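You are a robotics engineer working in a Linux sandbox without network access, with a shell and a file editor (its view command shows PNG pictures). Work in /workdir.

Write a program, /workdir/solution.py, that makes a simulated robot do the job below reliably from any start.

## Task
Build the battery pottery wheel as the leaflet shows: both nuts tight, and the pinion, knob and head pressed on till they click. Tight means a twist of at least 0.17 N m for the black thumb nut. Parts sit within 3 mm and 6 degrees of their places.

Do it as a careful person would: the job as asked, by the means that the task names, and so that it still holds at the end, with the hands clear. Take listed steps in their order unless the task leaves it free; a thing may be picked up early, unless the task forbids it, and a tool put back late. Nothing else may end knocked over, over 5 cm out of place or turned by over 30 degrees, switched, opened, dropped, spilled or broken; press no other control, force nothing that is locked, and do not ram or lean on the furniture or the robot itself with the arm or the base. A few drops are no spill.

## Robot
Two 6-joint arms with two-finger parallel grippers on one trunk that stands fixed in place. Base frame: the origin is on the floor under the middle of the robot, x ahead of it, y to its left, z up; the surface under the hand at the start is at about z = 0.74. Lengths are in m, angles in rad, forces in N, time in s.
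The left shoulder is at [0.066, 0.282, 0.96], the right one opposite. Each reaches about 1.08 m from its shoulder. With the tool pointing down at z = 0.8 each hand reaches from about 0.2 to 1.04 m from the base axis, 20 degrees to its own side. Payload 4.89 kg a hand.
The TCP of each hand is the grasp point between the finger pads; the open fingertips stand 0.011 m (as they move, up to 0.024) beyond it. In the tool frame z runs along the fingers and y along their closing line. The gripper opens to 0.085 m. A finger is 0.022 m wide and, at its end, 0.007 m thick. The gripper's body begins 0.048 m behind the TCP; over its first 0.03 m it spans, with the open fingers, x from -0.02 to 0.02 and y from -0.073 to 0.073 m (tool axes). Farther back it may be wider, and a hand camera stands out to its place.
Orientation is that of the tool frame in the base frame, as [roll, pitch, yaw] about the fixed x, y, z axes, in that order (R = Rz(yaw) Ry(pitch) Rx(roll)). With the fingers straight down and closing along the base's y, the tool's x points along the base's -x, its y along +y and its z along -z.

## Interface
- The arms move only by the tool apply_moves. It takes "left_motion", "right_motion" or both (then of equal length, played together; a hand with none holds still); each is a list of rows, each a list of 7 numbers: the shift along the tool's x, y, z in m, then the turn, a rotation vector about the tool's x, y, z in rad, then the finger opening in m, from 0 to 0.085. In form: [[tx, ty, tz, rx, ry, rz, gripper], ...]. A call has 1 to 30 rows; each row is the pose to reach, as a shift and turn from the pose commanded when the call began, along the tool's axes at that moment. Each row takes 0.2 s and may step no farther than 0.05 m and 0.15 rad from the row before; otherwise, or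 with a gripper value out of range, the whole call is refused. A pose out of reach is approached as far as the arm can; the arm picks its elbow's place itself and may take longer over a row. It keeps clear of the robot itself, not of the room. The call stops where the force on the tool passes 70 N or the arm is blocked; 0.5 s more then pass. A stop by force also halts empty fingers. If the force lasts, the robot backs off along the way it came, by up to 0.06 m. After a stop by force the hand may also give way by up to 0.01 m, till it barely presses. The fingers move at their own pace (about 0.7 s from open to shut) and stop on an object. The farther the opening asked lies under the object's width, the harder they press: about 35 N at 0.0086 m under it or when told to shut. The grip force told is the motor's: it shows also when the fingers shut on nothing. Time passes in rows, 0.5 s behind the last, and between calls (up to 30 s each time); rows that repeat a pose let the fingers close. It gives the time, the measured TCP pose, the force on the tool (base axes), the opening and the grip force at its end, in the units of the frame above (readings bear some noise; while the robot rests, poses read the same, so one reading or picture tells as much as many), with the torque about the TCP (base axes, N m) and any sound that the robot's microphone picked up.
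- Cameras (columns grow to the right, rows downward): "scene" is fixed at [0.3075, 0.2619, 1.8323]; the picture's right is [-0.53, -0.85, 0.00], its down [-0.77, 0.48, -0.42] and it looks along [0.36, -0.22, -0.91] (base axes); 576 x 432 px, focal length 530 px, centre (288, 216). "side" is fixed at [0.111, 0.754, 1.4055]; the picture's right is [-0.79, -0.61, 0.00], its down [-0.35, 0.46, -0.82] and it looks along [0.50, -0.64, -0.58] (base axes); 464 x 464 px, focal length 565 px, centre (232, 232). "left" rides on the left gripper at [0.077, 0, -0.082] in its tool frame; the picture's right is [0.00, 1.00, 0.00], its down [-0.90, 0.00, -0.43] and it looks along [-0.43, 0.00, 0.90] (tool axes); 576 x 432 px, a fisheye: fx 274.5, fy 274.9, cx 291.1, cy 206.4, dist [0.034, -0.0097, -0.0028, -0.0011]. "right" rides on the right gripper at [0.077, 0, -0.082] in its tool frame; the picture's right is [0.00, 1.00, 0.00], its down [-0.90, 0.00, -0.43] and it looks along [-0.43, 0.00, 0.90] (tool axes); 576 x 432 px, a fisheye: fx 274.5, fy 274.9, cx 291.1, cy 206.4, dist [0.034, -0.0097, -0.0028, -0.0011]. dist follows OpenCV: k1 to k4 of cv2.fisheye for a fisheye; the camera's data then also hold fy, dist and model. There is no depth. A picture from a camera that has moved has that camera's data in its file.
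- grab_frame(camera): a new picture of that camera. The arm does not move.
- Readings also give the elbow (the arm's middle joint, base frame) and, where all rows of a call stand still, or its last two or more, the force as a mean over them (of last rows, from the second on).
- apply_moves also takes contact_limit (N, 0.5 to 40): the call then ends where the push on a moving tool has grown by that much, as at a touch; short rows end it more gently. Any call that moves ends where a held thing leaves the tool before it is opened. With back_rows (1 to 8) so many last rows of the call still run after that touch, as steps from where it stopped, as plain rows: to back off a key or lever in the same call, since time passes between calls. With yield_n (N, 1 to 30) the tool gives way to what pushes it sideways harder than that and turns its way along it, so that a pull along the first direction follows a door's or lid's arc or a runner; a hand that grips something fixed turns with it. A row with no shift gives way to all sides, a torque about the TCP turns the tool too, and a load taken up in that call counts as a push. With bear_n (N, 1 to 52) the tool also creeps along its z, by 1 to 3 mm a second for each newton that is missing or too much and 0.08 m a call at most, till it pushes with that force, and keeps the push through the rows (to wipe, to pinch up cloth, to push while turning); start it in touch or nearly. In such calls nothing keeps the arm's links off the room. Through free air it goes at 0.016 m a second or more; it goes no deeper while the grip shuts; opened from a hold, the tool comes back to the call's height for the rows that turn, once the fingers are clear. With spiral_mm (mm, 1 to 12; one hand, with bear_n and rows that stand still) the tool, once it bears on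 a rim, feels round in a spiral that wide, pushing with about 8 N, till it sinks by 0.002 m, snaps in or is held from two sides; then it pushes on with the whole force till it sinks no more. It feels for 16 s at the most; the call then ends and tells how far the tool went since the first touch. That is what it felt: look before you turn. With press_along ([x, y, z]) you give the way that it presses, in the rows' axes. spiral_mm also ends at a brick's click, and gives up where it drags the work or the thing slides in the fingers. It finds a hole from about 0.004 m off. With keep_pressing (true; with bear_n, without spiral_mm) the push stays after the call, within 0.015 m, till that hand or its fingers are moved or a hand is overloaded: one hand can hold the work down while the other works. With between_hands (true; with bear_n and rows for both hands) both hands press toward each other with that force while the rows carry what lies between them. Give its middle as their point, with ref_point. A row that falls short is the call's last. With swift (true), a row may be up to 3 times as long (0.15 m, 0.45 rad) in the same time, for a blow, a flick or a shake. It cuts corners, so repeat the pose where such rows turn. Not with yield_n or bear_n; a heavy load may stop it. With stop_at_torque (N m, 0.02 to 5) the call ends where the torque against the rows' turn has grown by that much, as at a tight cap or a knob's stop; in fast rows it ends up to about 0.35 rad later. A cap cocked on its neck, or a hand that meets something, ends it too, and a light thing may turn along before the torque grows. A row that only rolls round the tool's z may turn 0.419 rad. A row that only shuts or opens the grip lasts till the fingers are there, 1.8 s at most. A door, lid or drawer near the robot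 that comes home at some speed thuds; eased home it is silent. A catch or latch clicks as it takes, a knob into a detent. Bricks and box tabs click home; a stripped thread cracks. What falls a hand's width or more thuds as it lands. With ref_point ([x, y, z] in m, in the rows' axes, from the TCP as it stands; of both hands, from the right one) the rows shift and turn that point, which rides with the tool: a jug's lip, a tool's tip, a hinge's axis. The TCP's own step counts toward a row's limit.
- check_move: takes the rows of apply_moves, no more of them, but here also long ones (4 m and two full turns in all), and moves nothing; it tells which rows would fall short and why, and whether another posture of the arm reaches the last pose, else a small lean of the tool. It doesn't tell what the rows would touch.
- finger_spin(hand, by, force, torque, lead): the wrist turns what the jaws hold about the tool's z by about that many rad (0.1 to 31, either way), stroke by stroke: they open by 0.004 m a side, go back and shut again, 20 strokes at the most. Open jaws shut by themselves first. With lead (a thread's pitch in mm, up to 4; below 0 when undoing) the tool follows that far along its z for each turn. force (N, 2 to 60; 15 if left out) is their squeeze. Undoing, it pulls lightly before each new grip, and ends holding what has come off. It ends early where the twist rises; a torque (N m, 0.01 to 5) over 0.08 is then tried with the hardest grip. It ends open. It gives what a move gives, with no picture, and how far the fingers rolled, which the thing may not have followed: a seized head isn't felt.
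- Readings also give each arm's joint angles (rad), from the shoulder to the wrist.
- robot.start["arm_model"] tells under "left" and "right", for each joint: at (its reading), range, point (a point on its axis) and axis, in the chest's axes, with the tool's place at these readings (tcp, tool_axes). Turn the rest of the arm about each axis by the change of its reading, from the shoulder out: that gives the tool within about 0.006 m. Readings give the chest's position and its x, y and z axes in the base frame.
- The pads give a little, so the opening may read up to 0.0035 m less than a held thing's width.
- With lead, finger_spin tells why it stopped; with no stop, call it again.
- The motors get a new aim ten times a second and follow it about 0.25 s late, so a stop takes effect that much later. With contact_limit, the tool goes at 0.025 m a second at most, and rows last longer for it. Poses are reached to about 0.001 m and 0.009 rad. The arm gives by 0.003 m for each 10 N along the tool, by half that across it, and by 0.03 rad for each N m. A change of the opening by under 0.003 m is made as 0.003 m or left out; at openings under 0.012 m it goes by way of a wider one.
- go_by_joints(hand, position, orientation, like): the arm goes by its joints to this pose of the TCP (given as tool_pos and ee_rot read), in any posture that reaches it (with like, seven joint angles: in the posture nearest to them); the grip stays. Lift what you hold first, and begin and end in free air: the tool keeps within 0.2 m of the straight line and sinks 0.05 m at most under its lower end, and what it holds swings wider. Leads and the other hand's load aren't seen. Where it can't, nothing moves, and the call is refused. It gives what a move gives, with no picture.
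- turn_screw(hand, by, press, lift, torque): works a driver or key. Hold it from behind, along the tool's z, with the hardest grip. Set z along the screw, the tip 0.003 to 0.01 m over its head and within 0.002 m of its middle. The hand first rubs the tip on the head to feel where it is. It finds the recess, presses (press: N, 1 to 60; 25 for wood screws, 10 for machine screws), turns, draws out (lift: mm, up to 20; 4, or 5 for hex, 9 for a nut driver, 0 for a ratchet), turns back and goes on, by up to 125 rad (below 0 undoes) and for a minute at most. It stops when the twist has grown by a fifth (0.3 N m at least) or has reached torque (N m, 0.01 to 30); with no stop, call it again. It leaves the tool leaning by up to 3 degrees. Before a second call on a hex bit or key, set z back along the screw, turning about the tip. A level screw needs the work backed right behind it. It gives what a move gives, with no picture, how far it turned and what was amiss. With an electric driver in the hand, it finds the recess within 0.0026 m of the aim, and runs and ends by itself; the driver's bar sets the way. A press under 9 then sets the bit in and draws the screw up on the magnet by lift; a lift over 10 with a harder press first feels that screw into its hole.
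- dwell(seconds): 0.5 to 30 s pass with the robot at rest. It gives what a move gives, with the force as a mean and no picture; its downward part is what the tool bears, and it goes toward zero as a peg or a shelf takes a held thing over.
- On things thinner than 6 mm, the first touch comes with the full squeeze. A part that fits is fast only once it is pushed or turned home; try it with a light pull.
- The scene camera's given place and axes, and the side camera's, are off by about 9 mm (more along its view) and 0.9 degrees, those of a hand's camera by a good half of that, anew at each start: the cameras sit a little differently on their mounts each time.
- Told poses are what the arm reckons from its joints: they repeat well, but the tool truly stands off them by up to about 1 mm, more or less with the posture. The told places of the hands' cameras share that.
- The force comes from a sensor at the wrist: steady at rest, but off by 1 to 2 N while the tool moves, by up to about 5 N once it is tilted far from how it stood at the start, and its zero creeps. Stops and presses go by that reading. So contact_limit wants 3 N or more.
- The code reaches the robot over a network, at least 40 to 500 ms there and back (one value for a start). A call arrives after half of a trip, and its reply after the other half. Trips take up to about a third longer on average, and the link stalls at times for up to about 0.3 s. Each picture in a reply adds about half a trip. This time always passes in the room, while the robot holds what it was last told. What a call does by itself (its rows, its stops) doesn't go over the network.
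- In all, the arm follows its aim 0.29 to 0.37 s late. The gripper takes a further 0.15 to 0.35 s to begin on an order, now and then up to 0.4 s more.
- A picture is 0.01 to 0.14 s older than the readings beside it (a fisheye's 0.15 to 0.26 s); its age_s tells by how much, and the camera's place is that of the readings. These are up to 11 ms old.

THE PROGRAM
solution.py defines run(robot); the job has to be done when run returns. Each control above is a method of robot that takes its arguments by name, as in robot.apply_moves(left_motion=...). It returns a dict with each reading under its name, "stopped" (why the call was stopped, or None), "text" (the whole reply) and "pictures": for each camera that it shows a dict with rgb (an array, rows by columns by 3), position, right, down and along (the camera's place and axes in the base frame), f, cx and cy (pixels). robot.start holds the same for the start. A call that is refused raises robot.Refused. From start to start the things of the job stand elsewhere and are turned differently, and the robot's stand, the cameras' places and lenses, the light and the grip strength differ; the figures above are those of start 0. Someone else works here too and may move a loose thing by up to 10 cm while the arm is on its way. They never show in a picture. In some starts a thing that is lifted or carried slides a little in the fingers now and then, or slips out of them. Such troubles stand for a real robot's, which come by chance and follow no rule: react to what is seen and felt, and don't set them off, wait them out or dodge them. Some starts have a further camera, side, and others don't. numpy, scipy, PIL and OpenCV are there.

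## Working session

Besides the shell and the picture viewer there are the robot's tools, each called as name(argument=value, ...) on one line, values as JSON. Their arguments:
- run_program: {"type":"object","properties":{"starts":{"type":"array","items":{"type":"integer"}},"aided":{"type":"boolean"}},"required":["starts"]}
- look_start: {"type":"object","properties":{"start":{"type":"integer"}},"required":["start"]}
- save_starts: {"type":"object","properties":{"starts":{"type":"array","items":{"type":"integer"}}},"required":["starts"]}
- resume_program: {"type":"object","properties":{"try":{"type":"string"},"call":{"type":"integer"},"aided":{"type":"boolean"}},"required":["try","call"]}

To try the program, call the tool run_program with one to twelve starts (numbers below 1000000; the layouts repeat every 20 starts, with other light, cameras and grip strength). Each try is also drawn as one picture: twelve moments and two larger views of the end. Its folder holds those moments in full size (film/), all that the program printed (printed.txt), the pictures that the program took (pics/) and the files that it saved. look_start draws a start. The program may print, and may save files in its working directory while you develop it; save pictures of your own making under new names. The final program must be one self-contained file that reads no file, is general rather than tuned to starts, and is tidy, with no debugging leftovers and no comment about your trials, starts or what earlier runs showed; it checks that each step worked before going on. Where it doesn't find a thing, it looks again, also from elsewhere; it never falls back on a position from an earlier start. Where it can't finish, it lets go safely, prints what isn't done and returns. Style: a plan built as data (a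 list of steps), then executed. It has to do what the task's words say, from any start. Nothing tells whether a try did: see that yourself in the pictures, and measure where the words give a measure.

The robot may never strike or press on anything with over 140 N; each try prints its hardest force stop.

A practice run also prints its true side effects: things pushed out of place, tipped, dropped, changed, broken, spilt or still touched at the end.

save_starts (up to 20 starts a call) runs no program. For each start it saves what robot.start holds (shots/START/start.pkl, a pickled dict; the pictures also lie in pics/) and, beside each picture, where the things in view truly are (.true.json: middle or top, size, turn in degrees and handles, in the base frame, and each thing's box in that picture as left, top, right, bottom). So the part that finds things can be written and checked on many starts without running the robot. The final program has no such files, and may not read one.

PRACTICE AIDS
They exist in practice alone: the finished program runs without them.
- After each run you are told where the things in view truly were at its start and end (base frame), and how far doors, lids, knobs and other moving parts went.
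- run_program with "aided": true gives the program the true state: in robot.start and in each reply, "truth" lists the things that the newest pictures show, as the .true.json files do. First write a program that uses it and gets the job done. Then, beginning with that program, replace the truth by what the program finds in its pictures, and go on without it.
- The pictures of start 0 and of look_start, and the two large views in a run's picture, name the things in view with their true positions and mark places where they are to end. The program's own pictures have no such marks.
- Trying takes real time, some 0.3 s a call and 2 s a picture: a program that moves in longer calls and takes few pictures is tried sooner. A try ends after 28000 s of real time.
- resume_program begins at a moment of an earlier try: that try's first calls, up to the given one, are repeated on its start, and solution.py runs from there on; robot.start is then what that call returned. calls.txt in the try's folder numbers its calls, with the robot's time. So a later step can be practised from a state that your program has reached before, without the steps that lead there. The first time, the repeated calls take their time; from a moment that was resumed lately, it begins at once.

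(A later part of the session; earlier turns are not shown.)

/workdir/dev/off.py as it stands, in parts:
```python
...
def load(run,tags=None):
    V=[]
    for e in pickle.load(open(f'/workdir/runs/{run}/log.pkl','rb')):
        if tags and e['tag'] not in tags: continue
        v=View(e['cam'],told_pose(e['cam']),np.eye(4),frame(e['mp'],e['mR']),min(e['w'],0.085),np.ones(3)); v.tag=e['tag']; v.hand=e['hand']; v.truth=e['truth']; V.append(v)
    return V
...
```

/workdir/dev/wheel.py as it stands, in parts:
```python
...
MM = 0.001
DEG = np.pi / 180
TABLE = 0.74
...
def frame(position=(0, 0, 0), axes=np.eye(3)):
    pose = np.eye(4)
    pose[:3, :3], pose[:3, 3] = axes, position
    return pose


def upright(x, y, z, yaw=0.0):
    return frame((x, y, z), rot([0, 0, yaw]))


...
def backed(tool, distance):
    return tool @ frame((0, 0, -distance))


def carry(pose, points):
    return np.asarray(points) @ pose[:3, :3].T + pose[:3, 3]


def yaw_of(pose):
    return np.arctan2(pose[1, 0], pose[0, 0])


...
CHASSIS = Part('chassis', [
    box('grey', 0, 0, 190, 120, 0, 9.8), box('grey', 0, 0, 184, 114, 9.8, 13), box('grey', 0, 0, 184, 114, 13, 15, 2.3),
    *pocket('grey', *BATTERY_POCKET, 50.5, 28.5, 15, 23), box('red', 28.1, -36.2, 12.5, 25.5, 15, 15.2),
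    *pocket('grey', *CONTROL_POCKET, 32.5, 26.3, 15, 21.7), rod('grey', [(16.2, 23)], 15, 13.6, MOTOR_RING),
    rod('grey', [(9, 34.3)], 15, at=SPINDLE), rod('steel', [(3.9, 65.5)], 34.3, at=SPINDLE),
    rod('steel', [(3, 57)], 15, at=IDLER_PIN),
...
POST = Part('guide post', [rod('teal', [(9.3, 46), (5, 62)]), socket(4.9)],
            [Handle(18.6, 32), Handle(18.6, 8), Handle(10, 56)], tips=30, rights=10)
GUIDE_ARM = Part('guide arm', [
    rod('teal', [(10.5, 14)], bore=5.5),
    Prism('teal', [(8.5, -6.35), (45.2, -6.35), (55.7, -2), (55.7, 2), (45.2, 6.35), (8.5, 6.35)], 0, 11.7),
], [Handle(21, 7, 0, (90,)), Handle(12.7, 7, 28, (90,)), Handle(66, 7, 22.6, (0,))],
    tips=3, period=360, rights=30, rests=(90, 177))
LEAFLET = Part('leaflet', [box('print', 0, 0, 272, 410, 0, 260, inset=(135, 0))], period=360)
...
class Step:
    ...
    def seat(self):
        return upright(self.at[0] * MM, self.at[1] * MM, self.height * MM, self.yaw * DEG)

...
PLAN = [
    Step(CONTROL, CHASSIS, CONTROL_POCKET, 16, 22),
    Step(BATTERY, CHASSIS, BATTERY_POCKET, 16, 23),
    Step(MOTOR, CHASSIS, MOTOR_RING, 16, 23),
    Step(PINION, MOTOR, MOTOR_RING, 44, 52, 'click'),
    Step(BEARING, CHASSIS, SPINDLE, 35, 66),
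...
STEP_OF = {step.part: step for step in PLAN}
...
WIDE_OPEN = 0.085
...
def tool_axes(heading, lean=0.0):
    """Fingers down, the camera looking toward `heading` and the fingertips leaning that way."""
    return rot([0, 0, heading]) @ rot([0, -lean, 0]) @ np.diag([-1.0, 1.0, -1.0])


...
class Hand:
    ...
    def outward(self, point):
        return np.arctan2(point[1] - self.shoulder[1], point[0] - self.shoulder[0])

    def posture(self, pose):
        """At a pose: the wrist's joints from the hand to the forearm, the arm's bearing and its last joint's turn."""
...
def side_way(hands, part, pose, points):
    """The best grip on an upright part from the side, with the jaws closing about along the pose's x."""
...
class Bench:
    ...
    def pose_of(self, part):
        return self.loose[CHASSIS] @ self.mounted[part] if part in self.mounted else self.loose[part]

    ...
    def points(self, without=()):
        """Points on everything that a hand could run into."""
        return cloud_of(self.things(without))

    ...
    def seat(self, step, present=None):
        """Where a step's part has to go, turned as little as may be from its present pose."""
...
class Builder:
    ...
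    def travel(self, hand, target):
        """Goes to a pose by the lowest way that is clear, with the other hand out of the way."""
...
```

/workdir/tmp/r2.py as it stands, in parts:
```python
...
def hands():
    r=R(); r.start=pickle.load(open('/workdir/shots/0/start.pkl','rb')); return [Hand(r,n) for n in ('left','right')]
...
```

run_program(starts=[60,61,62,63,64,65,66,67,68,69,70,71])

```text
start 60: the program ran to its end; ended at 1007 s after 359 calls; force stops 0; side effects: none; picture: runs/028_start60/film.png
truly, at the start (base frame, m): wheel chassis middle [0.569, 0.11, 0.776], turned 97.0 degrees; battery pack middle [0.738, 0.106, 0.749], turned 12.0 degrees; blue speed control middle [0.623, 0.287, 0.77], turned -102.0 degrees; motor middle [0.7, 0.2, 0.758], turned -8.0 degrees; black spacer sleeve middle [0.476, 0.27, 0.754], turned -172.0 degrees; brass thrust bearing middle [0.606, -0.035, 0.744], turned -60.0 degrees; yellow idler gear middle [0.532, -0.098, 0.748], turned -154.0 degrees; spindle gear middle [0.624, -0.174, 0.763], turned 170.0 degrees; green wheel cover middle [0.7, 0.445, 0.775], turned -10.0 degrees; purple slip pan middle [0.786, -0.339, 0.753], turned 98.0 degrees; teal guide post middle [0.704, 0.044, 0.771], turned -4.0 degrees; teal guide arm middle [0.542, -0.349, 0.747], turned 35.0 degrees; red pinion middle [0.648, -0.088, 0.748], turned -59.0 degrees; black thumb nut middle [0.456, -0.251, 0.746], turned 171.0 degrees; black thumb nut middle [0.582, -0.251, 0.746], turned -81.0 degrees; white speed knob middle [0.556, 0.301, 0.748], turned 132.0 degrees
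truly, at the end (base frame, m): wheel chassis middle [0.569, 0.109, 0.776], turned 97.0 degrees; battery pack middle [0.604, 0.123, 0.765], turned 96.0 degrees; blue speed control middle [0.592, 0.174, 0.786], turned 97.0 degrees; motor middle [0.542, 0.133, 0.774], turned -76.0 degrees; black spacer sleeve middle [0.552, 0.109, 0.77], turned 100.0 degrees; brass thrust bearing middle [0.573, 0.074, 0.779], turned -83.0 degrees; yellow idler gear middle [0.552, 0.109, 0.792], turned -166.0 degrees; spindle gear middle [0.574, 0.074, 0.807], turned -158.0 degrees; green wheel cover middle [0.569, 0.108, 0.786], turned 97.0 degrees; purple slip pan middle [0.573, 0.074, 0.818], turned 136.0 degrees; teal guide post middle [0.531, 0.14, 0.836], turned -43.0 degrees; teal guide arm middle [0.544, 0.121, 0.857], turned -55.0 degrees; red pinion middle [0.542, 0.133, 0.792], turned -76.0 degrees; black thumb nut middle [0.623, 0.035, 0.811], turned -180.0 degrees; black thumb nut middle [0.515, 0.183, 0.811], turned -59.0 degrees; white speed knob middle [0.592, 0.174, 0.816], turned 124.0 degrees
The pottery wheel is built.

start 61: the program ran to its end; ended at 987 s after 343 calls; force stops 0; side effects: none; picture: runs/028_start61/film.png
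truly, at the start (base frame, m): wheel chassis middle [0.74, 0.15, 0.776], turned -90.0 degrees; battery pack middle [0.614, 0.419, 0.749], turned -106.0 degrees; blue speed control middle [0.763, 0.336, 0.77], turned 162.0 degrees; motor middle [0.678, 0.345, 0.758], turned -60.0 degrees; black spacer sleeve middle [0.674, 0.007, 0.754], turned -136.0 degrees; brass thrust bearing middle [0.612, 0.161, 0.744], turned -2.0 degrees; yellow idler gear middle [0.655, -0.076, 0.748], turned -29.0 degrees; spindle gear middle [0.78, -0.313, 0.763], turned 21.0 degrees; green wheel cover middle [0.967, 0.499, 0.775], turned -176.0 degrees; purple slip pan middle [0.947, -0.186, 0.753], turned -9.0 degrees; teal guide post middle [0.572, 0.3, 0.771], turned 89.0 degrees; teal guide arm middle [0.852, -0.091, 0.747], turned -112.0 degrees; red pinion middle [0.899, 0.129, 0.748], turned 91.0 degrees; black thumb nut middle [0.728, -0.063, 0.746], turned -162.0 degrees; black thumb nut middle [0.627, 0.04, 0.746], turned -53.0 degrees; white speed knob middle [0.748, 0.282, 0.748], turned -84.0 degrees
truly, at the end (base frame, m): wheel chassis middle [0.74, 0.151, 0.776], turned -90.0 degrees; battery pack middle [0.704, 0.141, 0.765], turned -90.0 degrees; blue speed control middle [0.71, 0.089, 0.786], turned 90.0 degrees; motor middle [0.764, 0.123, 0.774], turned -151.0 degrees; black spacer sleeve middle [0.758, 0.149, 0.77], turned 164.0 degrees; brass thrust bearing middle [0.74, 0.185, 0.779], turned -76.0 degrees; yellow idler gear middle [0.758, 0.149, 0.792], turned -67.0 degrees; spindle gear middle [0.74, 0.186, 0.807], turned 65.0 degrees; green wheel cover middle [0.741, 0.151, 0.786], turned -90.0 degrees; purple slip pan middle [0.741, 0.186, 0.818], turned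 -24.0 degrees; teal guide post middle [0.775, 0.115, 0.836], turned 18.0 degrees; teal guide arm middle [0.765, 0.136, 0.857], turned 115.0 degrees; red pinion middle [0.764, 0.123, 0.792], turned 41.0 degrees; black thumb nut middle [0.695, 0.231, 0.811], turned -146.0 degrees; black thumb nut middle [0.785, 0.071, 0.811], turned -95.0 degrees; white speed knob middle [0.71, 0.089, 0.816], turned -7.0 degrees
The pottery wheel is built.

start 62: the program ran to its end; ended at 1116 s after 401 calls; force stops 0; side effects: none; picture: runs/028_start62/film.png
truly, at the start (base frame, m): wheel chassis middle [0.69, -0.05, 0.776], turned -90.0 degrees; battery pack middle [0.57, 0.302, 0.749], turned -169.0 degrees; blue speed control middle [0.524, 0.215, 0.77], turned -146.0 degrees; motor middle [0.813, 0.027, 0.758], turned -63.0 degrees; black spacer sleeve middle [0.752, -0.181, 0.754], turned 29.0 degrees; brass thrust bearing middle [0.553, -0.396, 0.744], turned -86.0 degrees; yellow idler gear middle [0.536, -0.135, 0.748], turned 121.0 degrees; spindle gear middle [0.828, -0.134, 0.763], turned -50.0 degrees; green wheel cover middle [0.759, 0.195, 0.775], turned -97.0 degrees; purple slip pan middle [0.884, -0.392, 0.753], turned 90.0 degrees; teal guide post middle [0.816, -0.196, 0.771], turned 94.0 degrees; teal guide arm middle [0.738, -0.371, 0.747], turned -107.0 degrees; red pinion middle [0.597, 0.17, 0.748], turned -107.0 degrees; black thumb nut middle [0.785, -0.267, 0.746], turned 83.0 degrees; black thumb nut middle [0.588, -0.35, 0.746], turned 79.0 degrees; white speed knob middle [0.725, 0.379, 0.748], turned -42.0 degrees
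truly, at the end (base frame, m): wheel chassis middle [0.689, -0.049, 0.776], turned -90.0 degrees; battery pack middle [0.653, -0.059, 0.765], turned -90.0 degrees; blue speed control middle [0.659, -0.112, 0.786], turned 90.0 degrees; motor middle [0.713, -0.077, 0.774], turned -108.0 degrees; black spacer sleeve middle [0.706, -0.051, 0.77], turned 179.0 degrees; brass thrust bearing middle [0.689, -0.014, 0.779], turned -166.0 degrees; yellow idler gear middle [0.706, -0.051, 0.792], turned 29.0 degrees; spindle gear middle [0.689, -0.014, 0.807], turned -61.0 degrees; green wheel cover middle [0.69, -0.05, 0.786], turned -90.0 degrees; purple slip pan middle [0.69, -0.016, 0.818], turned 104.0 degrees; teal guide post middle [0.723, -0.086, 0.836], turned 31.0 degrees; teal guide arm middle [0.714, -0.065, 0.857], turned 115.0 degrees; red pinion middle [0.713, -0.077, 0.792], turned -153.0 degrees; black thumb nut middle [0.734, -0.129, 0.811], turned 55.0 degrees; black thumb nut middle [0.644, 0.031, 0.811], turned 95.0 degrees; white speed knob middle [0.659, -0.112, 0.816], turned -88.0 degrees
The pottery wheel is built.

start 63: the program ran to its end; ended at 932 s after 337 calls; force stops 3, the hardest at 511 N; side effects: pressed on bench oak with the arm or base; picture: runs/028_start63/film.png
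truly, at the start (base frame, m): wheel chassis middle [0.725, 0.042, 0.776], turned -93.0 degrees; battery pack middle [0.678, 0.383, 0.749], turned -9.0 degrees; blue speed control middle [0.608, 0.236, 0.77], turned 95.0 degrees; motor middle [0.763, 0.197, 0.758], turned 106.0 degrees; black spacer sleeve middle [0.655, 0.193, 0.754], turned -89.0 degrees; brass thrust bearing middle [0.874, 0.099, 0.744], turned 80.0 degrees; yellow idler gear middle [0.535, -0.045, 0.748], turned 92.0 degrees; spindle gear middle [0.688, -0.255, 0.763], turned -123.0 degrees; green wheel cover middle [0.855, 0.409, 0.775], turned 43.0 degrees; purple slip pan middle [0.802, -0.271, 0.753], turned 86.0 degrees; teal guide post middle [0.562, -0.346, 0.771], turned 97.0 degrees; teal guide arm middle [0.56, -0.131, 0.747], turned -8.0 degrees; red pinion middle [0.552, 0.311, 0.748], turned -135.0 degrees; black thumb nut middle [0.623, -0.246, 0.746], turned -5.0 degrees; black thumb nut middle [0.618, -0.071, 0.746], turned 149.0 degrees; white speed knob middle [0.522, 0.072, 0.748], turned 152.0 degrees
truly, at the end (base frame, m): wheel chassis middle [0.774, 0.1, 0.776], turned -61.0 degrees; battery pack middle [0.747, 0.075, 0.765], turned -61.0 degrees; blue speed control middle [0.778, 0.032, 0.786], turned 119.0 degrees; motor middle [0.808, 0.088, 0.774], turned 36.0 degrees; black spacer sleeve middle [0.79, 0.107, 0.77], turned -98.0 degrees; brass thrust bearing middle [0.758, 0.131, 0.779], turned 31.0 degrees; yellow idler gear middle [0.79, 0.107, 0.792], turned 87.0 degrees; spindle gear middle [0.758, 0.131, 0.807], turned -66.0 degrees; green wheel cover middle [0.774, 0.1, 0.786], turned -61.0 degrees; purple slip pan middle [0.757, 0.131, 0.818], turned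 144.0 degrees; teal guide post middle [0.823, 0.086, 0.837], turned -71.0 degrees; teal guide arm middle [0.837, 0.105, 0.856], turned 52.0 degrees; red pinion middle [0.808, 0.088, 0.792], turned -172.0 degrees; black thumb nut middle [0.852, 0.052, 0.811], turned 11.0 degrees; black thumb nut middle [0.696, 0.149, 0.811], turned -180.0 degrees; white speed knob middle [0.778, 0.032, 0.816], turned -165.0 degrees
Stopped: the left hand did not get where it was sent: the arm fell short. Not put in: guide arm.
The hands could not be cleared: the left hand did not get where it was sent: the arm fell short

start 64: the program ran to its end; ended at 997 s after 347 calls; force stops 0; side effects: none; picture: runs/028_start64/film.png
truly, at the start (base frame, m): wheel chassis middle [0.787, 0.136, 0.776], turned 91.0 degrees; battery pack middle [0.81, 0.306, 0.749], turned 13.0 degrees; blue speed control middle [0.616, 0.338, 0.77], turned 67.0 degrees; motor middle [0.533, 0.4, 0.758], turned -111.0 degrees; black spacer sleeve middle [0.758, 0.354, 0.754], turned -140.0 degrees; brass thrust bearing middle [0.639, -0.004, 0.744], turned 109.0 degrees; yellow idler gear middle [0.552, -0.07, 0.748], turned 101.0 degrees; spindle gear middle [0.6, 0.108, 0.763], turned 20.0 degrees; green wheel cover middle [0.821, 0.521, 0.775], turned 26.0 degrees; purple slip pan middle [0.801, -0.177, 0.753], turned -10.0 degrees; teal guide post middle [0.621, -0.306, 0.771], turned 45.0 degrees; teal guide arm middle [0.873, -0.03, 0.747], turned -104.0 degrees; red pinion middle [0.673, 0.407, 0.748], turned -73.0 degrees; black thumb nut middle [0.551, 0.18, 0.746], turned 62.0 degrees; black thumb nut middle [0.613, -0.204, 0.746], turned 152.0 degrees; white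 speed knob middle [0.646, 0.197, 0.748], turned -177.0 degrees
truly, at the end (base frame, m): wheel chassis middle [0.786, 0.137, 0.776], turned 91.0 degrees; battery pack middle [0.822, 0.147, 0.765], turned 91.0 degrees; blue speed control middle [0.815, 0.199, 0.786], turned -89.0 degrees; motor middle [0.762, 0.164, 0.774], turned 145.0 degrees; black spacer sleeve middle [0.769, 0.139, 0.77], turned 146.0 degrees; brass thrust bearing middle [0.786, 0.102, 0.779], turned 95.0 degrees; yellow idler gear middle [0.769, 0.139, 0.792], turned 72.0 degrees; spindle gear middle [0.786, 0.102, 0.807], turned 18.0 degrees; green wheel cover middle [0.786, 0.136, 0.786], turned 91.0 degrees; purple slip pan middle [0.786, 0.102, 0.818], turned 6.0 degrees; teal guide post middle [0.751, 0.172, 0.836], turned 137.0 degrees; teal guide arm middle [0.762, 0.152, 0.857], turned -62.0 degrees; red pinion middle [0.762, 0.164, 0.792], turned -147.0 degrees; black thumb nut middle [0.832, 0.057, 0.811], turned 49.0 degrees; black thumb nut middle [0.74, 0.216, 0.811], turned -177.0 degrees; white speed knob middle [0.815, 0.199, 0.816], turned -163.0 degrees
The pottery wheel is built.

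start 65: the program ran to its end; ended at 528 s after 207 calls; force stops 0; side effects: none; picture: runs/028_start65/film.png
truly, at the start (base frame, m): wheel chassis middle [0.795, -0.035, 0.776], turned -2.0 degrees; battery pack middle [0.67, 0.098, 0.749], turned 34.0 degrees; blue speed control middle [0.807, 0.117, 0.77], turned 120.0 degrees; motor middle [0.759, 0.209, 0.758], turned -75.0 degrees; black spacer sleeve middle [0.618, -0.365, 0.754], turned 33.0 degrees; brass thrust bearing middle [0.684, -0.159, 0.744], turned 41.0 degrees; yellow idler gear middle [0.874, 0.146, 0.748], turned -146.0 degrees; spindle gear middle [0.692, -0.397, 0.763], turned -142.0 degrees; green wheel cover middle [0.779, 0.349, 0.775], turned -164.0 degrees; purple slip pan middle [0.934, -0.326, 0.753], turned -131.0 degrees; teal guide post middle [0.593, -0.132, 0.771], turned -32.0 degrees; teal guide arm middle [0.656, -0.287, 0.747], turned -113.0 degrees; red pinion middle [0.758, 0.106, 0.748], turned -70.0 degrees; black thumb nut middle [0.613, -0.015, 0.746], turned -80.0 degrees; black thumb nut middle [0.758, -0.307, 0.746], turned 95.0 degrees; white speed knob middle [0.587, 0.085, 0.748], turned -118.0 degrees
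truly, at the end (base frame, m): wheel chassis middle [0.795, -0.035, 0.776], turned -2.0 degrees; battery pack middle [0.804, -0.071, 0.765], turned -2.0 degrees; blue speed control middle [0.856, -0.067, 0.786], turned 178.0 degrees; motor middle [0.823, -0.012, 0.774], turned -48.0 degrees; black spacer sleeve middle [0.797, -0.018, 0.77], turned 61.0 degrees; brass thrust bearing middle [0.76, -0.034, 0.779], turned 10.0 degrees; yellow idler gear middle [0.874, 0.146, 0.748], turned -146.0 degrees; spindle gear middle [0.692, -0.397, 0.763], turned -142.0 degrees; green wheel cover middle [0.779, 0.349, 0.775], turned -164.0 degrees; purple slip pan middle [0.934, -0.326, 0.753], turned -131.0 degrees; teal guide post middle [0.593, -0.132, 0.771], turned -32.0 degrees; teal guide arm middle [0.656, -0.287, 0.747], turned -113.0 degrees; red pinion middle [0.823, -0.012, 0.792], turned -61.0 degrees; black thumb nut middle [0.613, -0.015, 0.746], turned -80.0 degrees; black thumb nut middle [0.758, -0.307, 0.746], turned 95.0 degrees; white speed knob middle [0.587, 0.085, 0.748], turned -118.0 degrees
Stopped: the spacer sleeve was not found. Not put in: spacer sleeve, idler gear, spindle gear, cover, speed knob, thumb nut, thumb nut, slip pan, wheel head, guide post, guide arm.

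start 66: the program ran to its end; ended at 994 s after 353 calls; force stops 0; side effects: none; picture: runs/028_start66/film.png
truly, at the start (base frame, m): wheel chassis middle [0.769, 0.055, 0.776], turned -114.0 degrees; battery pack middle [0.531, -0.014, 0.749], turned 56.0 degrees; blue speed control middle [0.725, 0.223, 0.77], turned 147.0 degrees; motor middle [0.7, 0.286, 0.758], turned -15.0 degrees; black spacer sleeve middle [0.833, -0.133, 0.754], turned -2.0 degrees; brass thrust bearing middle [0.576, -0.227, 0.744], turned -68.0 degrees; yellow idler gear middle [0.623, 0.026, 0.748], turned 56.0 degrees; spindle gear middle [0.614, -0.053, 0.763], turned -55.0 degrees; green wheel cover middle [0.625, 0.426, 0.775], turned 35.0 degrees; purple slip pan middle [0.628, -0.389, 0.753], turned 107.0 degrees; teal guide post middle [0.747, -0.307, 0.771], turned -12.0 degrees; teal guide arm middle [0.598, -0.158, 0.747], turned 81.0 degrees; red pinion middle [0.574, 0.123, 0.748], turned -140.0 degrees; black thumb nut middle [0.525, -0.121, 0.746], turned -83.0 degrees; black thumb nut middle [0.866, -0.33, 0.746], turned 48.0 degrees; white speed knob middle [0.641, 0.178, 0.748], turned 45.0 degrees
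truly, at the end (base frame, m): wheel chassis middle [0.768, 0.055, 0.776], turned -114.0 degrees; battery pack middle [0.731, 0.061, 0.765], turned -114.0 degrees; blue speed control middle [0.715, 0.01, 0.786], turned -114.0 degrees; motor middle [0.779, 0.02, 0.774], turned 36.0 degrees; black spacer sleeve middle [0.783, 0.047, 0.77], turned 65.0 degrees; brass thrust bearing middle [0.782, 0.087, 0.779], turned -47.0 degrees; yellow idler gear middle [0.783, 0.047, 0.792], turned 97.0 degrees; spindle gear middle [0.782, 0.087, 0.807], turned -24.0 degrees; green wheel cover middle [0.768, 0.055, 0.786], turned -114.0 degrees; purple slip pan middle [0.782, 0.087, 0.818], turned 143.0 degrees; teal guide post middle [0.784, 0.009, 0.836], turned 72.0 degrees; teal guide arm middle [0.784, 0.031, 0.857], turned 91.0 degrees; red pinion middle [0.779, 0.02, 0.792], turned 147.0 degrees; black thumb nut middle [0.759, 0.147, 0.811], turned -60.0 degrees; black thumb nut middle [0.777, -0.036, 0.811], turned 56.0 degrees; white speed knob middle [0.715, 0.01, 0.816], turned 35.0 degrees
The pottery wheel is built.

start 67: the program ran to its end; ended at 947 s after 324 calls; force stops 0; side effects: none; picture: runs/028_start67/film.png
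truly, at the start (base frame, m): wheel chassis middle [0.799, 0.171, 0.776], turned -168.0 degrees; battery pack middle [0.74, 0.468, 0.749], turned 156.0 degrees; blue speed control middle [0.639, 0.306, 0.77], turned -130.0 degrees; motor middle [0.586, 0.057, 0.758], turned 131.0 degrees; black spacer sleeve middle [0.668, 0.163, 0.754], turned 3.0 degrees; brass thrust bearing middle [0.873, -0.146, 0.744], turned -25.0 degrees; yellow idler gear middle [0.646, 0.403, 0.748], turned -73.0 degrees; spindle gear middle [0.684, -0.064, 0.763], turned 84.0 degrees; green wheel cover middle [0.882, 0.533, 0.775], turned 90.0 degrees; purple slip pan middle [0.912, -0.266, 0.753], turned -13.0 degrees; teal guide post middle [0.723, 0.055, 0.771], turned -95.0 degrees; teal guide arm middle [0.682, -0.145, 0.747], turned -138.0 degrees; red pinion middle [0.847, 0.29, 0.748], turned -116.0 degrees; black thumb nut middle [0.793, 0.023, 0.746], turned 68.0 degrees; black thumb nut middle [0.629, -0.256, 0.746], turned 80.0 degrees; white speed knob middle [0.754, 0.403, 0.748], turned -20.0 degrees
truly, at the end (base frame, m): wheel chassis middle [0.799, 0.172, 0.776], turned -166.0 degrees; battery pack middle [0.781, 0.204, 0.765], turned -166.0 degrees; blue speed control middle [0.732, 0.187, 0.786], turned -166.0 degrees; motor middle [0.778, 0.142, 0.774], turned 164.0 degrees; black spacer sleeve middle [0.801, 0.155, 0.77], turned 31.0 degrees; brass thrust bearing middle [0.833, 0.18, 0.779], turned 19.0 degrees; yellow idler gear middle [0.801, 0.155, 0.792], turned -47.0 degrees; spindle gear middle [0.833, 0.18, 0.807], turned 106.0 degrees; green wheel cover middle [0.799, 0.172, 0.786], turned -167.0 degrees; purple slip pan middle [0.832, 0.179, 0.818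], turned 17.0 degrees; teal guide post middle [0.772, 0.13, 0.836], turned 24.0 degrees; teal guide arm middle [0.789, 0.145, 0.857], turned 40.0 degrees; black thumb nut middle [0.866, 0.234, 0.811], turned 39.0 degrees; black thumb nut middle [0.732, 0.109, 0.811], turned 97.0 degrees; white speed knob middle [0.732, 0.187, 0.816], turned -36.0 degrees; orange throwing head middle [0.833, 0.18, 0.833], turned 47.0 degrees
The pottery wheel is built.

start 68: the program ran to its end; ended at 964 s after 324 calls; force stops 0; side effects: none; picture: runs/028_start68/film.png
truly, at the start (base frame, m): wheel chassis middle [0.613, 0.04, 0.776], turned 93.0 degrees; battery pack middle [0.567, 0.236, 0.749], turned -93.0 degrees; blue speed control middle [0.515, 0.287, 0.77], turned -137.0 degrees; motor middle [0.48, -0.057, 0.758], turned -121.0 degrees; black spacer sleeve middle [0.642, -0.208, 0.754], turned -125.0 degrees; brass thrust bearing middle [0.456, -0.303, 0.744], turned 166.0 degrees; yellow idler gear middle [0.486, 0.114, 0.748], turned 98.0 degrees; spindle gear middle [0.661, -0.14, 0.763], turned -92.0 degrees; green wheel cover middle [0.742, 0.314, 0.775], turned 166.0 degrees; purple slip pan middle [0.671, -0.448, 0.753], turned -137.0 degrees; teal guide post middle [0.726, -0.19, 0.771], turned 73.0 degrees; teal guide arm middle [0.542, -0.156, 0.747], turned 165.0 degrees; red pinion middle [0.474, -0.001, 0.748], turned 0.0 degrees; black thumb nut middle [0.594, -0.25, 0.746], turned 13.0 degrees; black thumb nut middle [0.676, -0.292, 0.746], turned -175.0 degrees; white speed knob middle [0.755, 0.131, 0.748], turned 27.0 degrees
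truly, at the end (base frame, m): wheel chassis middle [0.612, 0.04, 0.776], turned 92.0 degrees; battery pack middle [0.648, 0.052, 0.765], turned 92.0 degrees; blue speed control middle [0.64, 0.104, 0.786], turned 92.0 degrees; motor middle [0.587, 0.067, 0.774], turned -163.0 degrees; black spacer sleeve middle [0.595, 0.041, 0.77], turned -62.0 degrees; brass thrust bearing middle [0.614, 0.006, 0.779], turned -102.0 degrees; yellow idler gear middle [0.595, 0.041, 0.792], turned 45.0 degrees; spindle gear middle [0.614, 0.005, 0.807], turned -80.0 degrees; green wheel cover middle [0.612, 0.041, 0.786], turned 93.0 degrees; purple slip pan middle [0.614, 0.006, 0.818], turned -90.0 degrees; teal guide post middle [0.577, 0.075, 0.836], turned 166.0 degrees; teal guide arm middle [0.588, 0.055, 0.857], turned -62.0 degrees; red pinion middle [0.587, 0.067, 0.792], turned -27.0 degrees; black thumb nut middle [0.564, 0.118, 0.811], turned 35.0 degrees; black thumb nut middle [0.661, -0.038, 0.811], turned -169.0 degrees; white speed knob middle [0.64, 0.104, 0.816], turned 31.0 degrees
The pottery wheel is built.

start 69: the program ran to its end; ended at 1089 s after 371 calls; force stops 0; side effects: none; picture: runs/028_start69/film.png
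truly, at the start (base frame, m): wheel chassis middle [0.764, 0.043, 0.776], turned -95.0 degrees; battery pack middle [0.63, -0.079, 0.749], turned -150.0 degrees; blue speed control middle [0.823, 0.217, 0.77], turned -50.0 degrees; motor middle [0.696, 0.271, 0.758], turned 134.0 degrees; black spacer sleeve middle [0.725, -0.211, 0.754], turned 123.0 degrees; brass thrust bearing middle [0.871, -0.063, 0.744], turned -165.0 degrees; yellow idler gear middle [0.888, 0.156, 0.748], turned 83.0 degrees; spindle gear middle [0.655, 0.207, 0.763], turned 80.0 degrees; green wheel cover middle [0.873, 0.353, 0.775], turned 97.0 degrees; purple slip pan middle [0.832, -0.37, 0.753], turned -79.0 degrees; teal guide post middle [0.854, -0.143, 0.771], turned 50.0 degrees; teal guide arm middle [0.774, -0.256, 0.747], turned 73.0 degrees; red pinion middle [0.601, 0.077, 0.748], turned 71.0 degrees; black thumb nut middle [0.609, -0.163, 0.746], turned -157.0 degrees; black thumb nut middle [0.831, -0.278, 0.746], turned -59.0 degrees; white speed knob middle [0.561, 0.209, 0.748], turned 9.0 degrees
truly, at the end (base frame, m): wheel chassis middle [0.762, 0.044, 0.776], turned -95.0 degrees; battery pack middle [0.726, 0.037, 0.765], turned -95.0 degrees; blue speed control middle [0.728, -0.016, 0.786], turned 85.0 degrees; motor middle [0.784, 0.014, 0.774], turned 26.0 degrees; black spacer sleeve middle [0.78, 0.041, 0.77], turned -136.0 degrees; brass thrust bearing middle [0.766, 0.079, 0.779], turned -95.0 degrees; yellow idler gear middle [0.78, 0.041, 0.792], turned 20.0 degrees; spindle gear middle [0.765, 0.079, 0.807], turned 58.0 degrees; green wheel cover middle [0.763, 0.044, 0.786], turned -95.0 degrees; purple slip pan middle [0.766, 0.079, 0.818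], turned -53.0 degrees; teal guide post middle [0.794, 0.006, 0.836], turned -29.0 degrees; teal guide arm middle [0.785, 0.027, 0.857], turned 112.0 degrees; red pinion middle [0.784, 0.014, 0.792], turned 24.0 degrees; black thumb nut middle [0.724, 0.127, 0.811], turned -158.0 degrees; black thumb nut middle [0.801, -0.039, 0.811], turned -122.0 degrees; white speed knob middle [0.728, -0.016, 0.816], turned 5.0 degrees
The pottery wheel is built.

start 70: the program ran to its end; ended at 1141 s after 364 calls; force stops 0; side effects: none; picture: runs/028_start70/film.png
truly, at the start (base frame, m): wheel chassis middle [0.544, 0.168, 0.776], turned 154.0 degrees; battery pack middle [0.477, 0.388, 0.749], turned -92.0 degrees; blue speed control middle [0.7, 0.322, 0.77], turned 166.0 degrees; motor middle [0.54, 0.345, 0.758], turned -81.0 degrees; black spacer sleeve middle [0.429, 0.301, 0.754], turned 146.0 degrees; brass thrust bearing middle [0.665, 0.029, 0.744], turned 45.0 degrees; yellow idler gear middle [0.561, -0.078, 0.748], turned -2.0 degrees; spindle gear middle [0.448, -0.013, 0.763], turned 25.0 degrees; green wheel cover middle [0.767, 0.524, 0.775], turned -136.0 degrees; purple slip pan middle [0.688, -0.122, 0.753], turned 72.0 degrees; teal guide post middle [0.775, 0.2, 0.771], turned -43.0 degrees; teal guide arm middle [0.544, -0.175, 0.747], turned -144.0 degrees; red pinion middle [0.722, 0.217, 0.748], turned -106.0 degrees; black thumb nut middle [0.748, 0.098, 0.746], turned 100.0 degrees; black thumb nut middle [0.477, -0.188, 0.746], turned 39.0 degrees; white speed knob middle [0.476, 0.486, 0.748], turned -46.0 degrees
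truly, at the end (base frame, m): wheel chassis middle [0.544, 0.168, 0.776], turned 155.0 degrees; battery pack middle [0.551, 0.205, 0.765], turned 155.0 degrees; blue speed control middle [0.501, 0.221, 0.786], turned 155.0 degrees; motor middle [0.509, 0.158, 0.774], turned -107.0 degrees; black spacer sleeve middle [0.535, 0.153, 0.77], turned 136.0 degrees; brass thrust bearing middle [0.576, 0.153, 0.779], turned 34.0 degrees; yellow idler gear middle [0.536, 0.153, 0.792], turned 15.0 degrees; spindle gear middle [0.576, 0.153, 0.807], turned 41.0 degrees; green wheel cover middle [0.545, 0.168, 0.786], turned 155.0 degrees; purple slip pan middle [0.576, 0.154, 0.818], turned 93.0 degrees; teal guide post middle [0.498, 0.153, 0.836], turned -53.0 degrees; teal guide arm middle [0.522, 0.153, 0.857], turned 0.0 degrees; red pinion middle [0.509, 0.158, 0.792], turned -105.0 degrees; black thumb nut middle [0.453, 0.161, 0.811], turned 93.0 degrees; black thumb nut middle [0.636, 0.175, 0.811], turned 46.0 degrees; white speed knob middle [0.501, 0.221, 0.816], turned -87.0 degrees
The pottery wheel is built.

start 71: the program ran to its end; ended at 884 s after 308 calls; force stops 0; side effects: none; picture: runs/028_start71/film.png
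truly, at the start (base frame, m): wheel chassis middle [0.69, 0.1, 0.776], turned -90.0 degrees; battery pack middle [0.794, 0.198, 0.749], turned -11.0 degrees; blue speed control middle [0.61, 0.391, 0.77], turned -169.0 degrees; motor middle [0.585, 0.278, 0.758], turned -135.0 degrees; black spacer sleeve middle [0.534, -0.09, 0.754], turned -119.0 degrees; brass thrust bearing middle [0.586, -0.04, 0.744], turned -40.0 degrees; yellow idler gear middle [0.734, -0.259, 0.748], turned 86.0 degrees; spindle gear middle [0.809, 0.013, 0.763], turned 174.0 degrees; green wheel cover middle [0.857, 0.451, 0.775], turned 172.0 degrees; purple slip pan middle [0.85, -0.234, 0.753], turned 74.0 degrees; teal guide post middle [0.632, -0.04, 0.771], turned -23.0 degrees; teal guide arm middle [0.607, -0.312, 0.747], turned -44.0 degrees; red pinion middle [0.829, 0.103, 0.748], turned 19.0 degrees; black thumb nut middle [0.585, 0.052, 0.746], turned 119.0 degrees; black thumb nut middle [0.597, -0.176, 0.746], turned 13.0 degrees; white speed knob middle [0.806, 0.309, 0.748], turned 87.0 degrees
truly, at the end (base frame, m): wheel chassis middle [0.691, 0.1, 0.776], turned -90.0 degrees; battery pack middle [0.655, 0.09, 0.765], turned -90.0 degrees; blue speed control middle [0.661, 0.038, 0.786], turned 90.0 degrees; motor middle [0.715, 0.073, 0.774], turned 135.0 degrees; black spacer sleeve middle [0.708, 0.098, 0.77], turned -164.0 degrees; brass thrust bearing middle [0.691, 0.135, 0.779], turned 32.0 degrees; yellow idler gear middle [0.707, 0.098, 0.792], turned -154.0 degrees; spindle gear middle [0.691, 0.135, 0.807], turned 166.0 degrees; green wheel cover middle [0.691, 0.1, 0.786], turned -90.0 degrees; purple slip pan middle [0.691, 0.136, 0.818], turned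 104.0 degrees; teal guide post middle [0.725, 0.064, 0.836], turned 7.0 degrees; teal guide arm middle [0.716, 0.085, 0.857], turned 115.0 degrees; red pinion middle [0.715, 0.073, 0.792], turned -30.0 degrees; black thumb nut middle [0.646, 0.18, 0.811], turned 97.0 degrees; black thumb nut middle [0.735, 0.02, 0.811], turned 7.0 degrees; white speed knob middle [0.661, 0.038, 0.816], turned 71.0 degrees
The pottery wheel is built.
```

```bash
cd /workdir; tail -42 runs/028_start63/calls.txt | cut -c1-260; ls runs/028_start63 runs/028_start63/film; ls runs/028_start63/pics | tail -12
```

```text
296 861.3 s grab_frame
297 864.7 s apply_moves
298 864.8 s grab_frame
299 871.1 s apply_moves
300 872.4 s apply_moves
301 872.6 s grab_frame
302 876.1 s apply_moves
303 877.6 s apply_moves
304 879.0 s apply_moves
305 880.8 s apply_moves
306 881.9 s apply_moves
307 882.8 s apply_moves
308 888.0 s apply_moves
309 889.4 s apply_moves
310 889.5 s grab_frame
311 892.9 s apply_moves
312 892.9 s grab_frame
313 896.3 s apply_moves
314 896.4 s grab_frame
315 901.7 s apply_moves
316 906.9 s apply_moves
317 908.9 s apply_moves
318 908.9 s grab_frame
319 912.4 s apply_moves
320 913.8 s apply_moves
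321 915.1 s apply_moves
322 916.5 s apply_moves
323 917.6 s apply_moves
324 918.6 s apply_moves
325 920.8 s apply_moves
326 921.5 s apply_moves
327 922.5 s apply_moves
328 923.6 s apply_moves
329 924.9 s apply_moves
330 925.9 s apply_moves
331 926.8 s apply_moves
332 927.7 s apply_moves
333 928.7 s apply_moves
334 929.6 s apply_moves
335 930.6 s apply_moves
336 931.5 s apply_moves
337 932.4 s apply_moves
runs/028_start63:
calls.txt
film
film.png
pics
printed.txt
solution.py

runs/028_start63/film:
00_0s.png
01_34s.png
02_71s.png
03_120s.png
04_156s.png
05_195s.png
06_245s.png
07_313s.png
08_390s.png
09_558s.png
10_790s.png
11_932s.png
337_right.json
337_right.png
340_right.json
340_right.png
350_right.json
350_right.png
352_right.json
352_right.png
354_right.json
354_right.png
358_left.json
358_left.png
```

View /workdir/runs/028_start63/film.png

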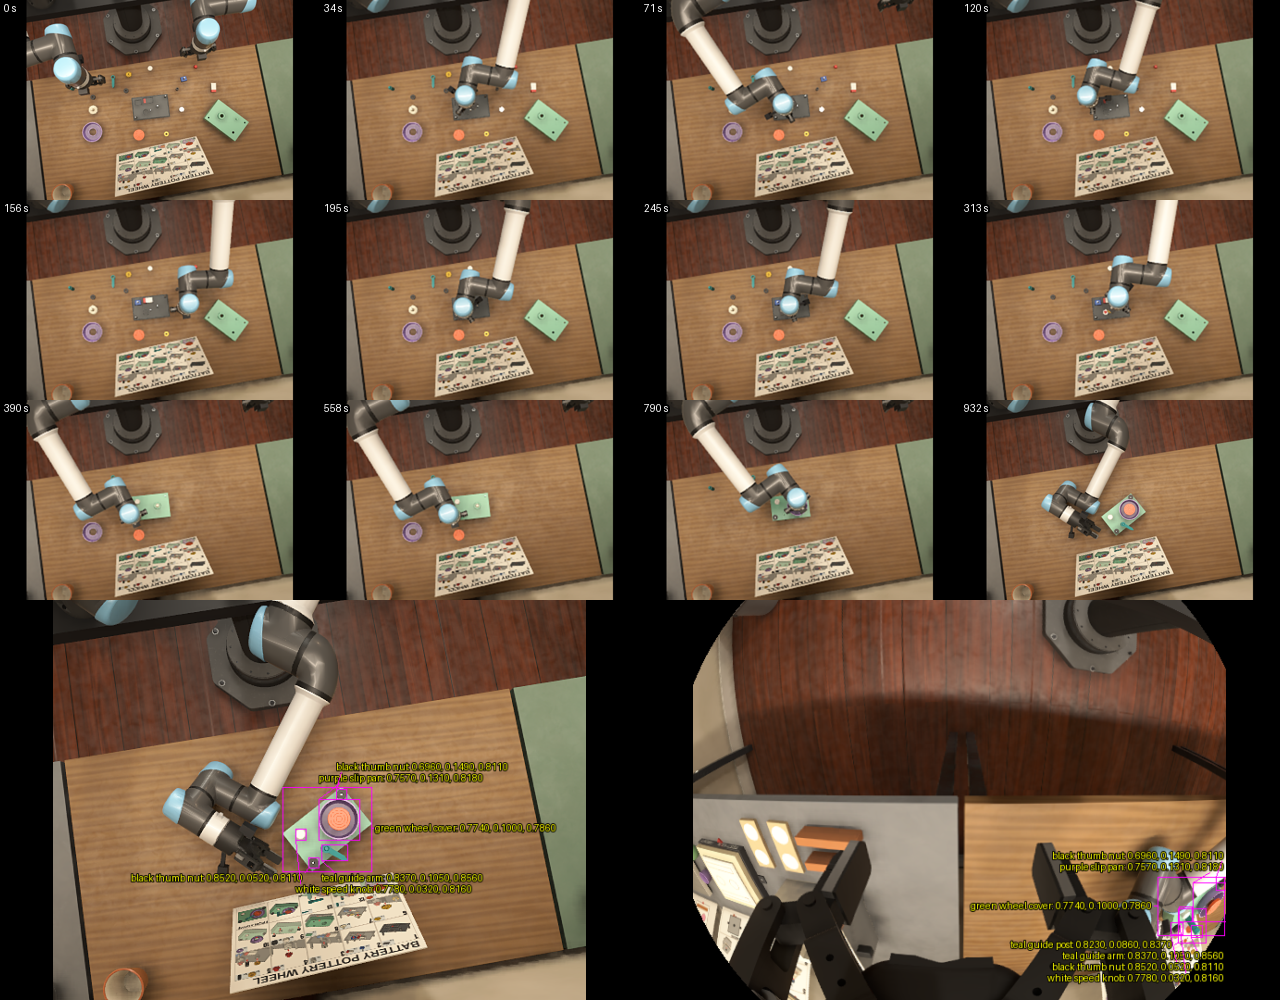

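```bash
cd /workdir; cat runs/028_start63/pics/358_left.json | head -c 700; echo; cat > tmp/s4.py <<'EOF'
import sys,json,glob; sys.path.insert(0,'dev'); import harness,pickle
from wheel import *
class R: pass
r=R(); r.start=pickle.load(open(f'shots/3/start.pkl','rb')); b=Builder(r); bench=b.bench; bench.loose[CHASSIS]=upright(.725,.042,TABLE,-93*DEG)
bench.loose[LEAFLET]=upright(1.08,0,TABLE,0)
for st in PLAN: bench.mounted[st.part]=st.seat
step=PLAN[-1]; foot = upright(*bench.seat(STEP_OF[POST])[:3, 3], yaw_of(bench.seat(step))) @ frame((2*MM, 0, 0))
w=side_way(b.hands[:1],POST,foot,bench.points([POST])); h=w.hand
print(w.cost,side_way(b.hands[1:],POST,foot,bench.points([POST])).cost)
def play(poses,**k):
    for p in poses:
        J,be,tw=h.posture(p); print(p[:3,3].round(3),'z',p[:3,2].round(2),'bear %.0f twist %.2f sing %.0f'%(be/DEG,tw,np.degrees(np.arccos(abs(p[:3,2]@[-np.sin(be),np.cos(be),0])))),J[:,2].round(2))
    h.pose=poses[-1]
h.play=play; b.hands[1].pose=b.hands[1].rest
h.pose=backed(w.pick,0.055); h.opening=WIDE_OPEN
pt=carry(bench.pose_of(GUIDE_ARM),GUIDE_ARM.middle)
b.travel(h,backed(frame(pt,tool_axes(h.outward(pt)-85*DEG)),0.12))
EOF
python tmp/s4.py
```

```text
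{"position": [0.6227, -0.105, 0.8357], "right": [-0.6344, 0.7731, 0.0036], "down": [0.0329, 0.0224, 0.9992], "along": [0.7723, 0.634, -0.0397], "f": 274.5, "cx": 291.1, "cy": 206.4, "fy": 274.9, "dist": [0.034, -0.0097, -0.0028, -0.0011], "model": "fisheye", "age_s": 0.17}
7.23192680716704 7.22837782480781
[ 0.71 -0.04  0.9 ] z [ 0.65  0.6  -0.47] bear -41 twist -1.33 sing 29 [1.02 1.   1.  ]
[ 0.71 -0.04  0.94] z [ 0.65  0.6  -0.47] bear -41 twist -1.33 sing 29 [1.05 1.03 1.03]
[ 0.71 -0.04  0.98] z [ 0.65  0.6  -0.47] bear -41 twist -1.33 sing 29 [1.09 1.07 1.07]
[ 0.71 -0.04  0.98] z [ 0.65  0.6  -0.47] bear -41 twist -1.33 sing 29 [1.09 1.07 1.07]
[ 0.71 -0.04  0.98] z [ 0.6   0.55 -0.58] bear -40 twist -1.34 sing 36 [1.12 1.1  1.1 ]
[ 0.71 -0.04  0.98] z [ 0.53  0.49 -0.69] bear -38 twist -1.34 sing 44 [1.14 1.13 1.13]
[ 0.71 -0.04  0.98] z [ 0.46  0.42 -0.78] bear -36 twist -1.32 sing 52 [1.17 1.15 1.15]
[ 0.71 -0.04  0.98] z [ 0.38  0.35 -0.86] bear -34 twist -1.31 sing 60 [1.18 1.17 1.17]
[ 0.71 -0.04  0.98] z [ 0.29  0.27 -0.92] bear -32 twist -1.28 sing 68 [1.2  1.19 1.19]
[ 0.71 -0.04  0.98] z [ 0.2   0.18 -0.96] bear -30 twist -1.26 sing 75 [1.21 1.2  1.2 ]
[ 0.71 -0.04  0.98] z [ 0.1   0.09 -0.99] bear -28 twist -1.22 sing 83 [1.22 1.21 1.21]
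[ 0.71 -0.04  0.98] z [ 0.  0. -1.] bear -26 twist -1.19 sing 90 [1.22 1.22 1.22]
[ 0.71 -0.04  0.98] z [ 0.  0. -1.] bear -26 twist -1.19 sing 90 [1.22 1.22 1.22]
[ 0.71 -0.04  0.98] z [ 0.  0. -1.] bear -25 twist -1.05 sing 90 [1.22 1.22 1.22]
[ 0.71 -0.03  0.98] z [ 0.  0. -1.] bear -25 twist -0.90 sing 90 [1.22 1.22 1.22]
[ 0.71 -0.03  0.98] z [ 0.  0. -1.] bear -25 twist -0.76 sing 90 [1.22 1.22 1.22]
[ 0.72 -0.03  0.98] z [ 0.  0. -1.] bear -24 twist -0.62 sing 90 [1.22 1.22 1.22]
[ 0.72 -0.02  0.98] z [ 0.  0. -1.] bear -24 twist -0.48 sing 90 [1.22 1.22 1.22]
[ 0.72 -0.02  0.98] z [ 0.  0. -1.] bear -24 twist -0.34 sing 90 [1.22 1.22 1.22]
[ 0.72 -0.02  0.98] z [ 0.  0. -1.] bear -24 twist -0.19 sing 90 [1.22 1.22 1.22]
[ 0.72 -0.01  0.98] z [ 0.  0. -1.] bear -23 twist -0.05 sing 90 [1.22 1.22 1.22]
[ 0.73 -0.01  0.98] z [ 0.  0. -1.] bear -23 twist 0.09 sing 90 [1.22 1.22 1.22]
[ 0.73 -0.01  0.98] z [ 0.  0. -1.] bear -23 twist 0.23 sing 90 [1.22 1.22 1.22]
[ 0.73 -0.    0.98] z [ 0.  0. -1.] bear -23 twist 0.37 sing 90 [1.22 1.22 1.22]
[ 0.73 -0.    0.98] z [ 0.  0. -1.] bear -22 twist 0.52 sing 90 [1.22 1.22 1.22]
[0.73 0.   0.98] z [ 0.  0. -1.] bear -22 twist 0.66 sing 90 [1.22 1.22 1.22]
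[0.74 0.01 0.98] z [ 0.  0. -1.] bear -22 twist 0.80 sing 90 [1.22 1.22 1.22]
[0.74 0.01 0.98] z [ 0.  0. -1.] bear -21 twist 0.94 sing 90 [1.22 1.22 1.22]
[0.74 0.01 0.98] z [ 0.  0. -1.] bear -21 twist 1.09 sing 90 [1.22 1.22 1.22]
[0.74 0.01 0.98] z [ 0.  0. -1.] bear -21 twist 1.23 sing 90 [1.22 1.22 1.22]
[0.74 0.02 0.98] z [ 0.  0. -1.] bear -21 twist 1.37 sing 90 [1.22 1.22 1.22]
[0.75 0.02 0.98] z [ 0.  0. -1.] bear -20 twist 1.51 sing 90 [1.22 1.22 1.22]
[0.75 0.03 0.98] z [ 0.  0. -1.] bear -20 twist 1.65 sing 90 [1.22 1.22 1.22]
```

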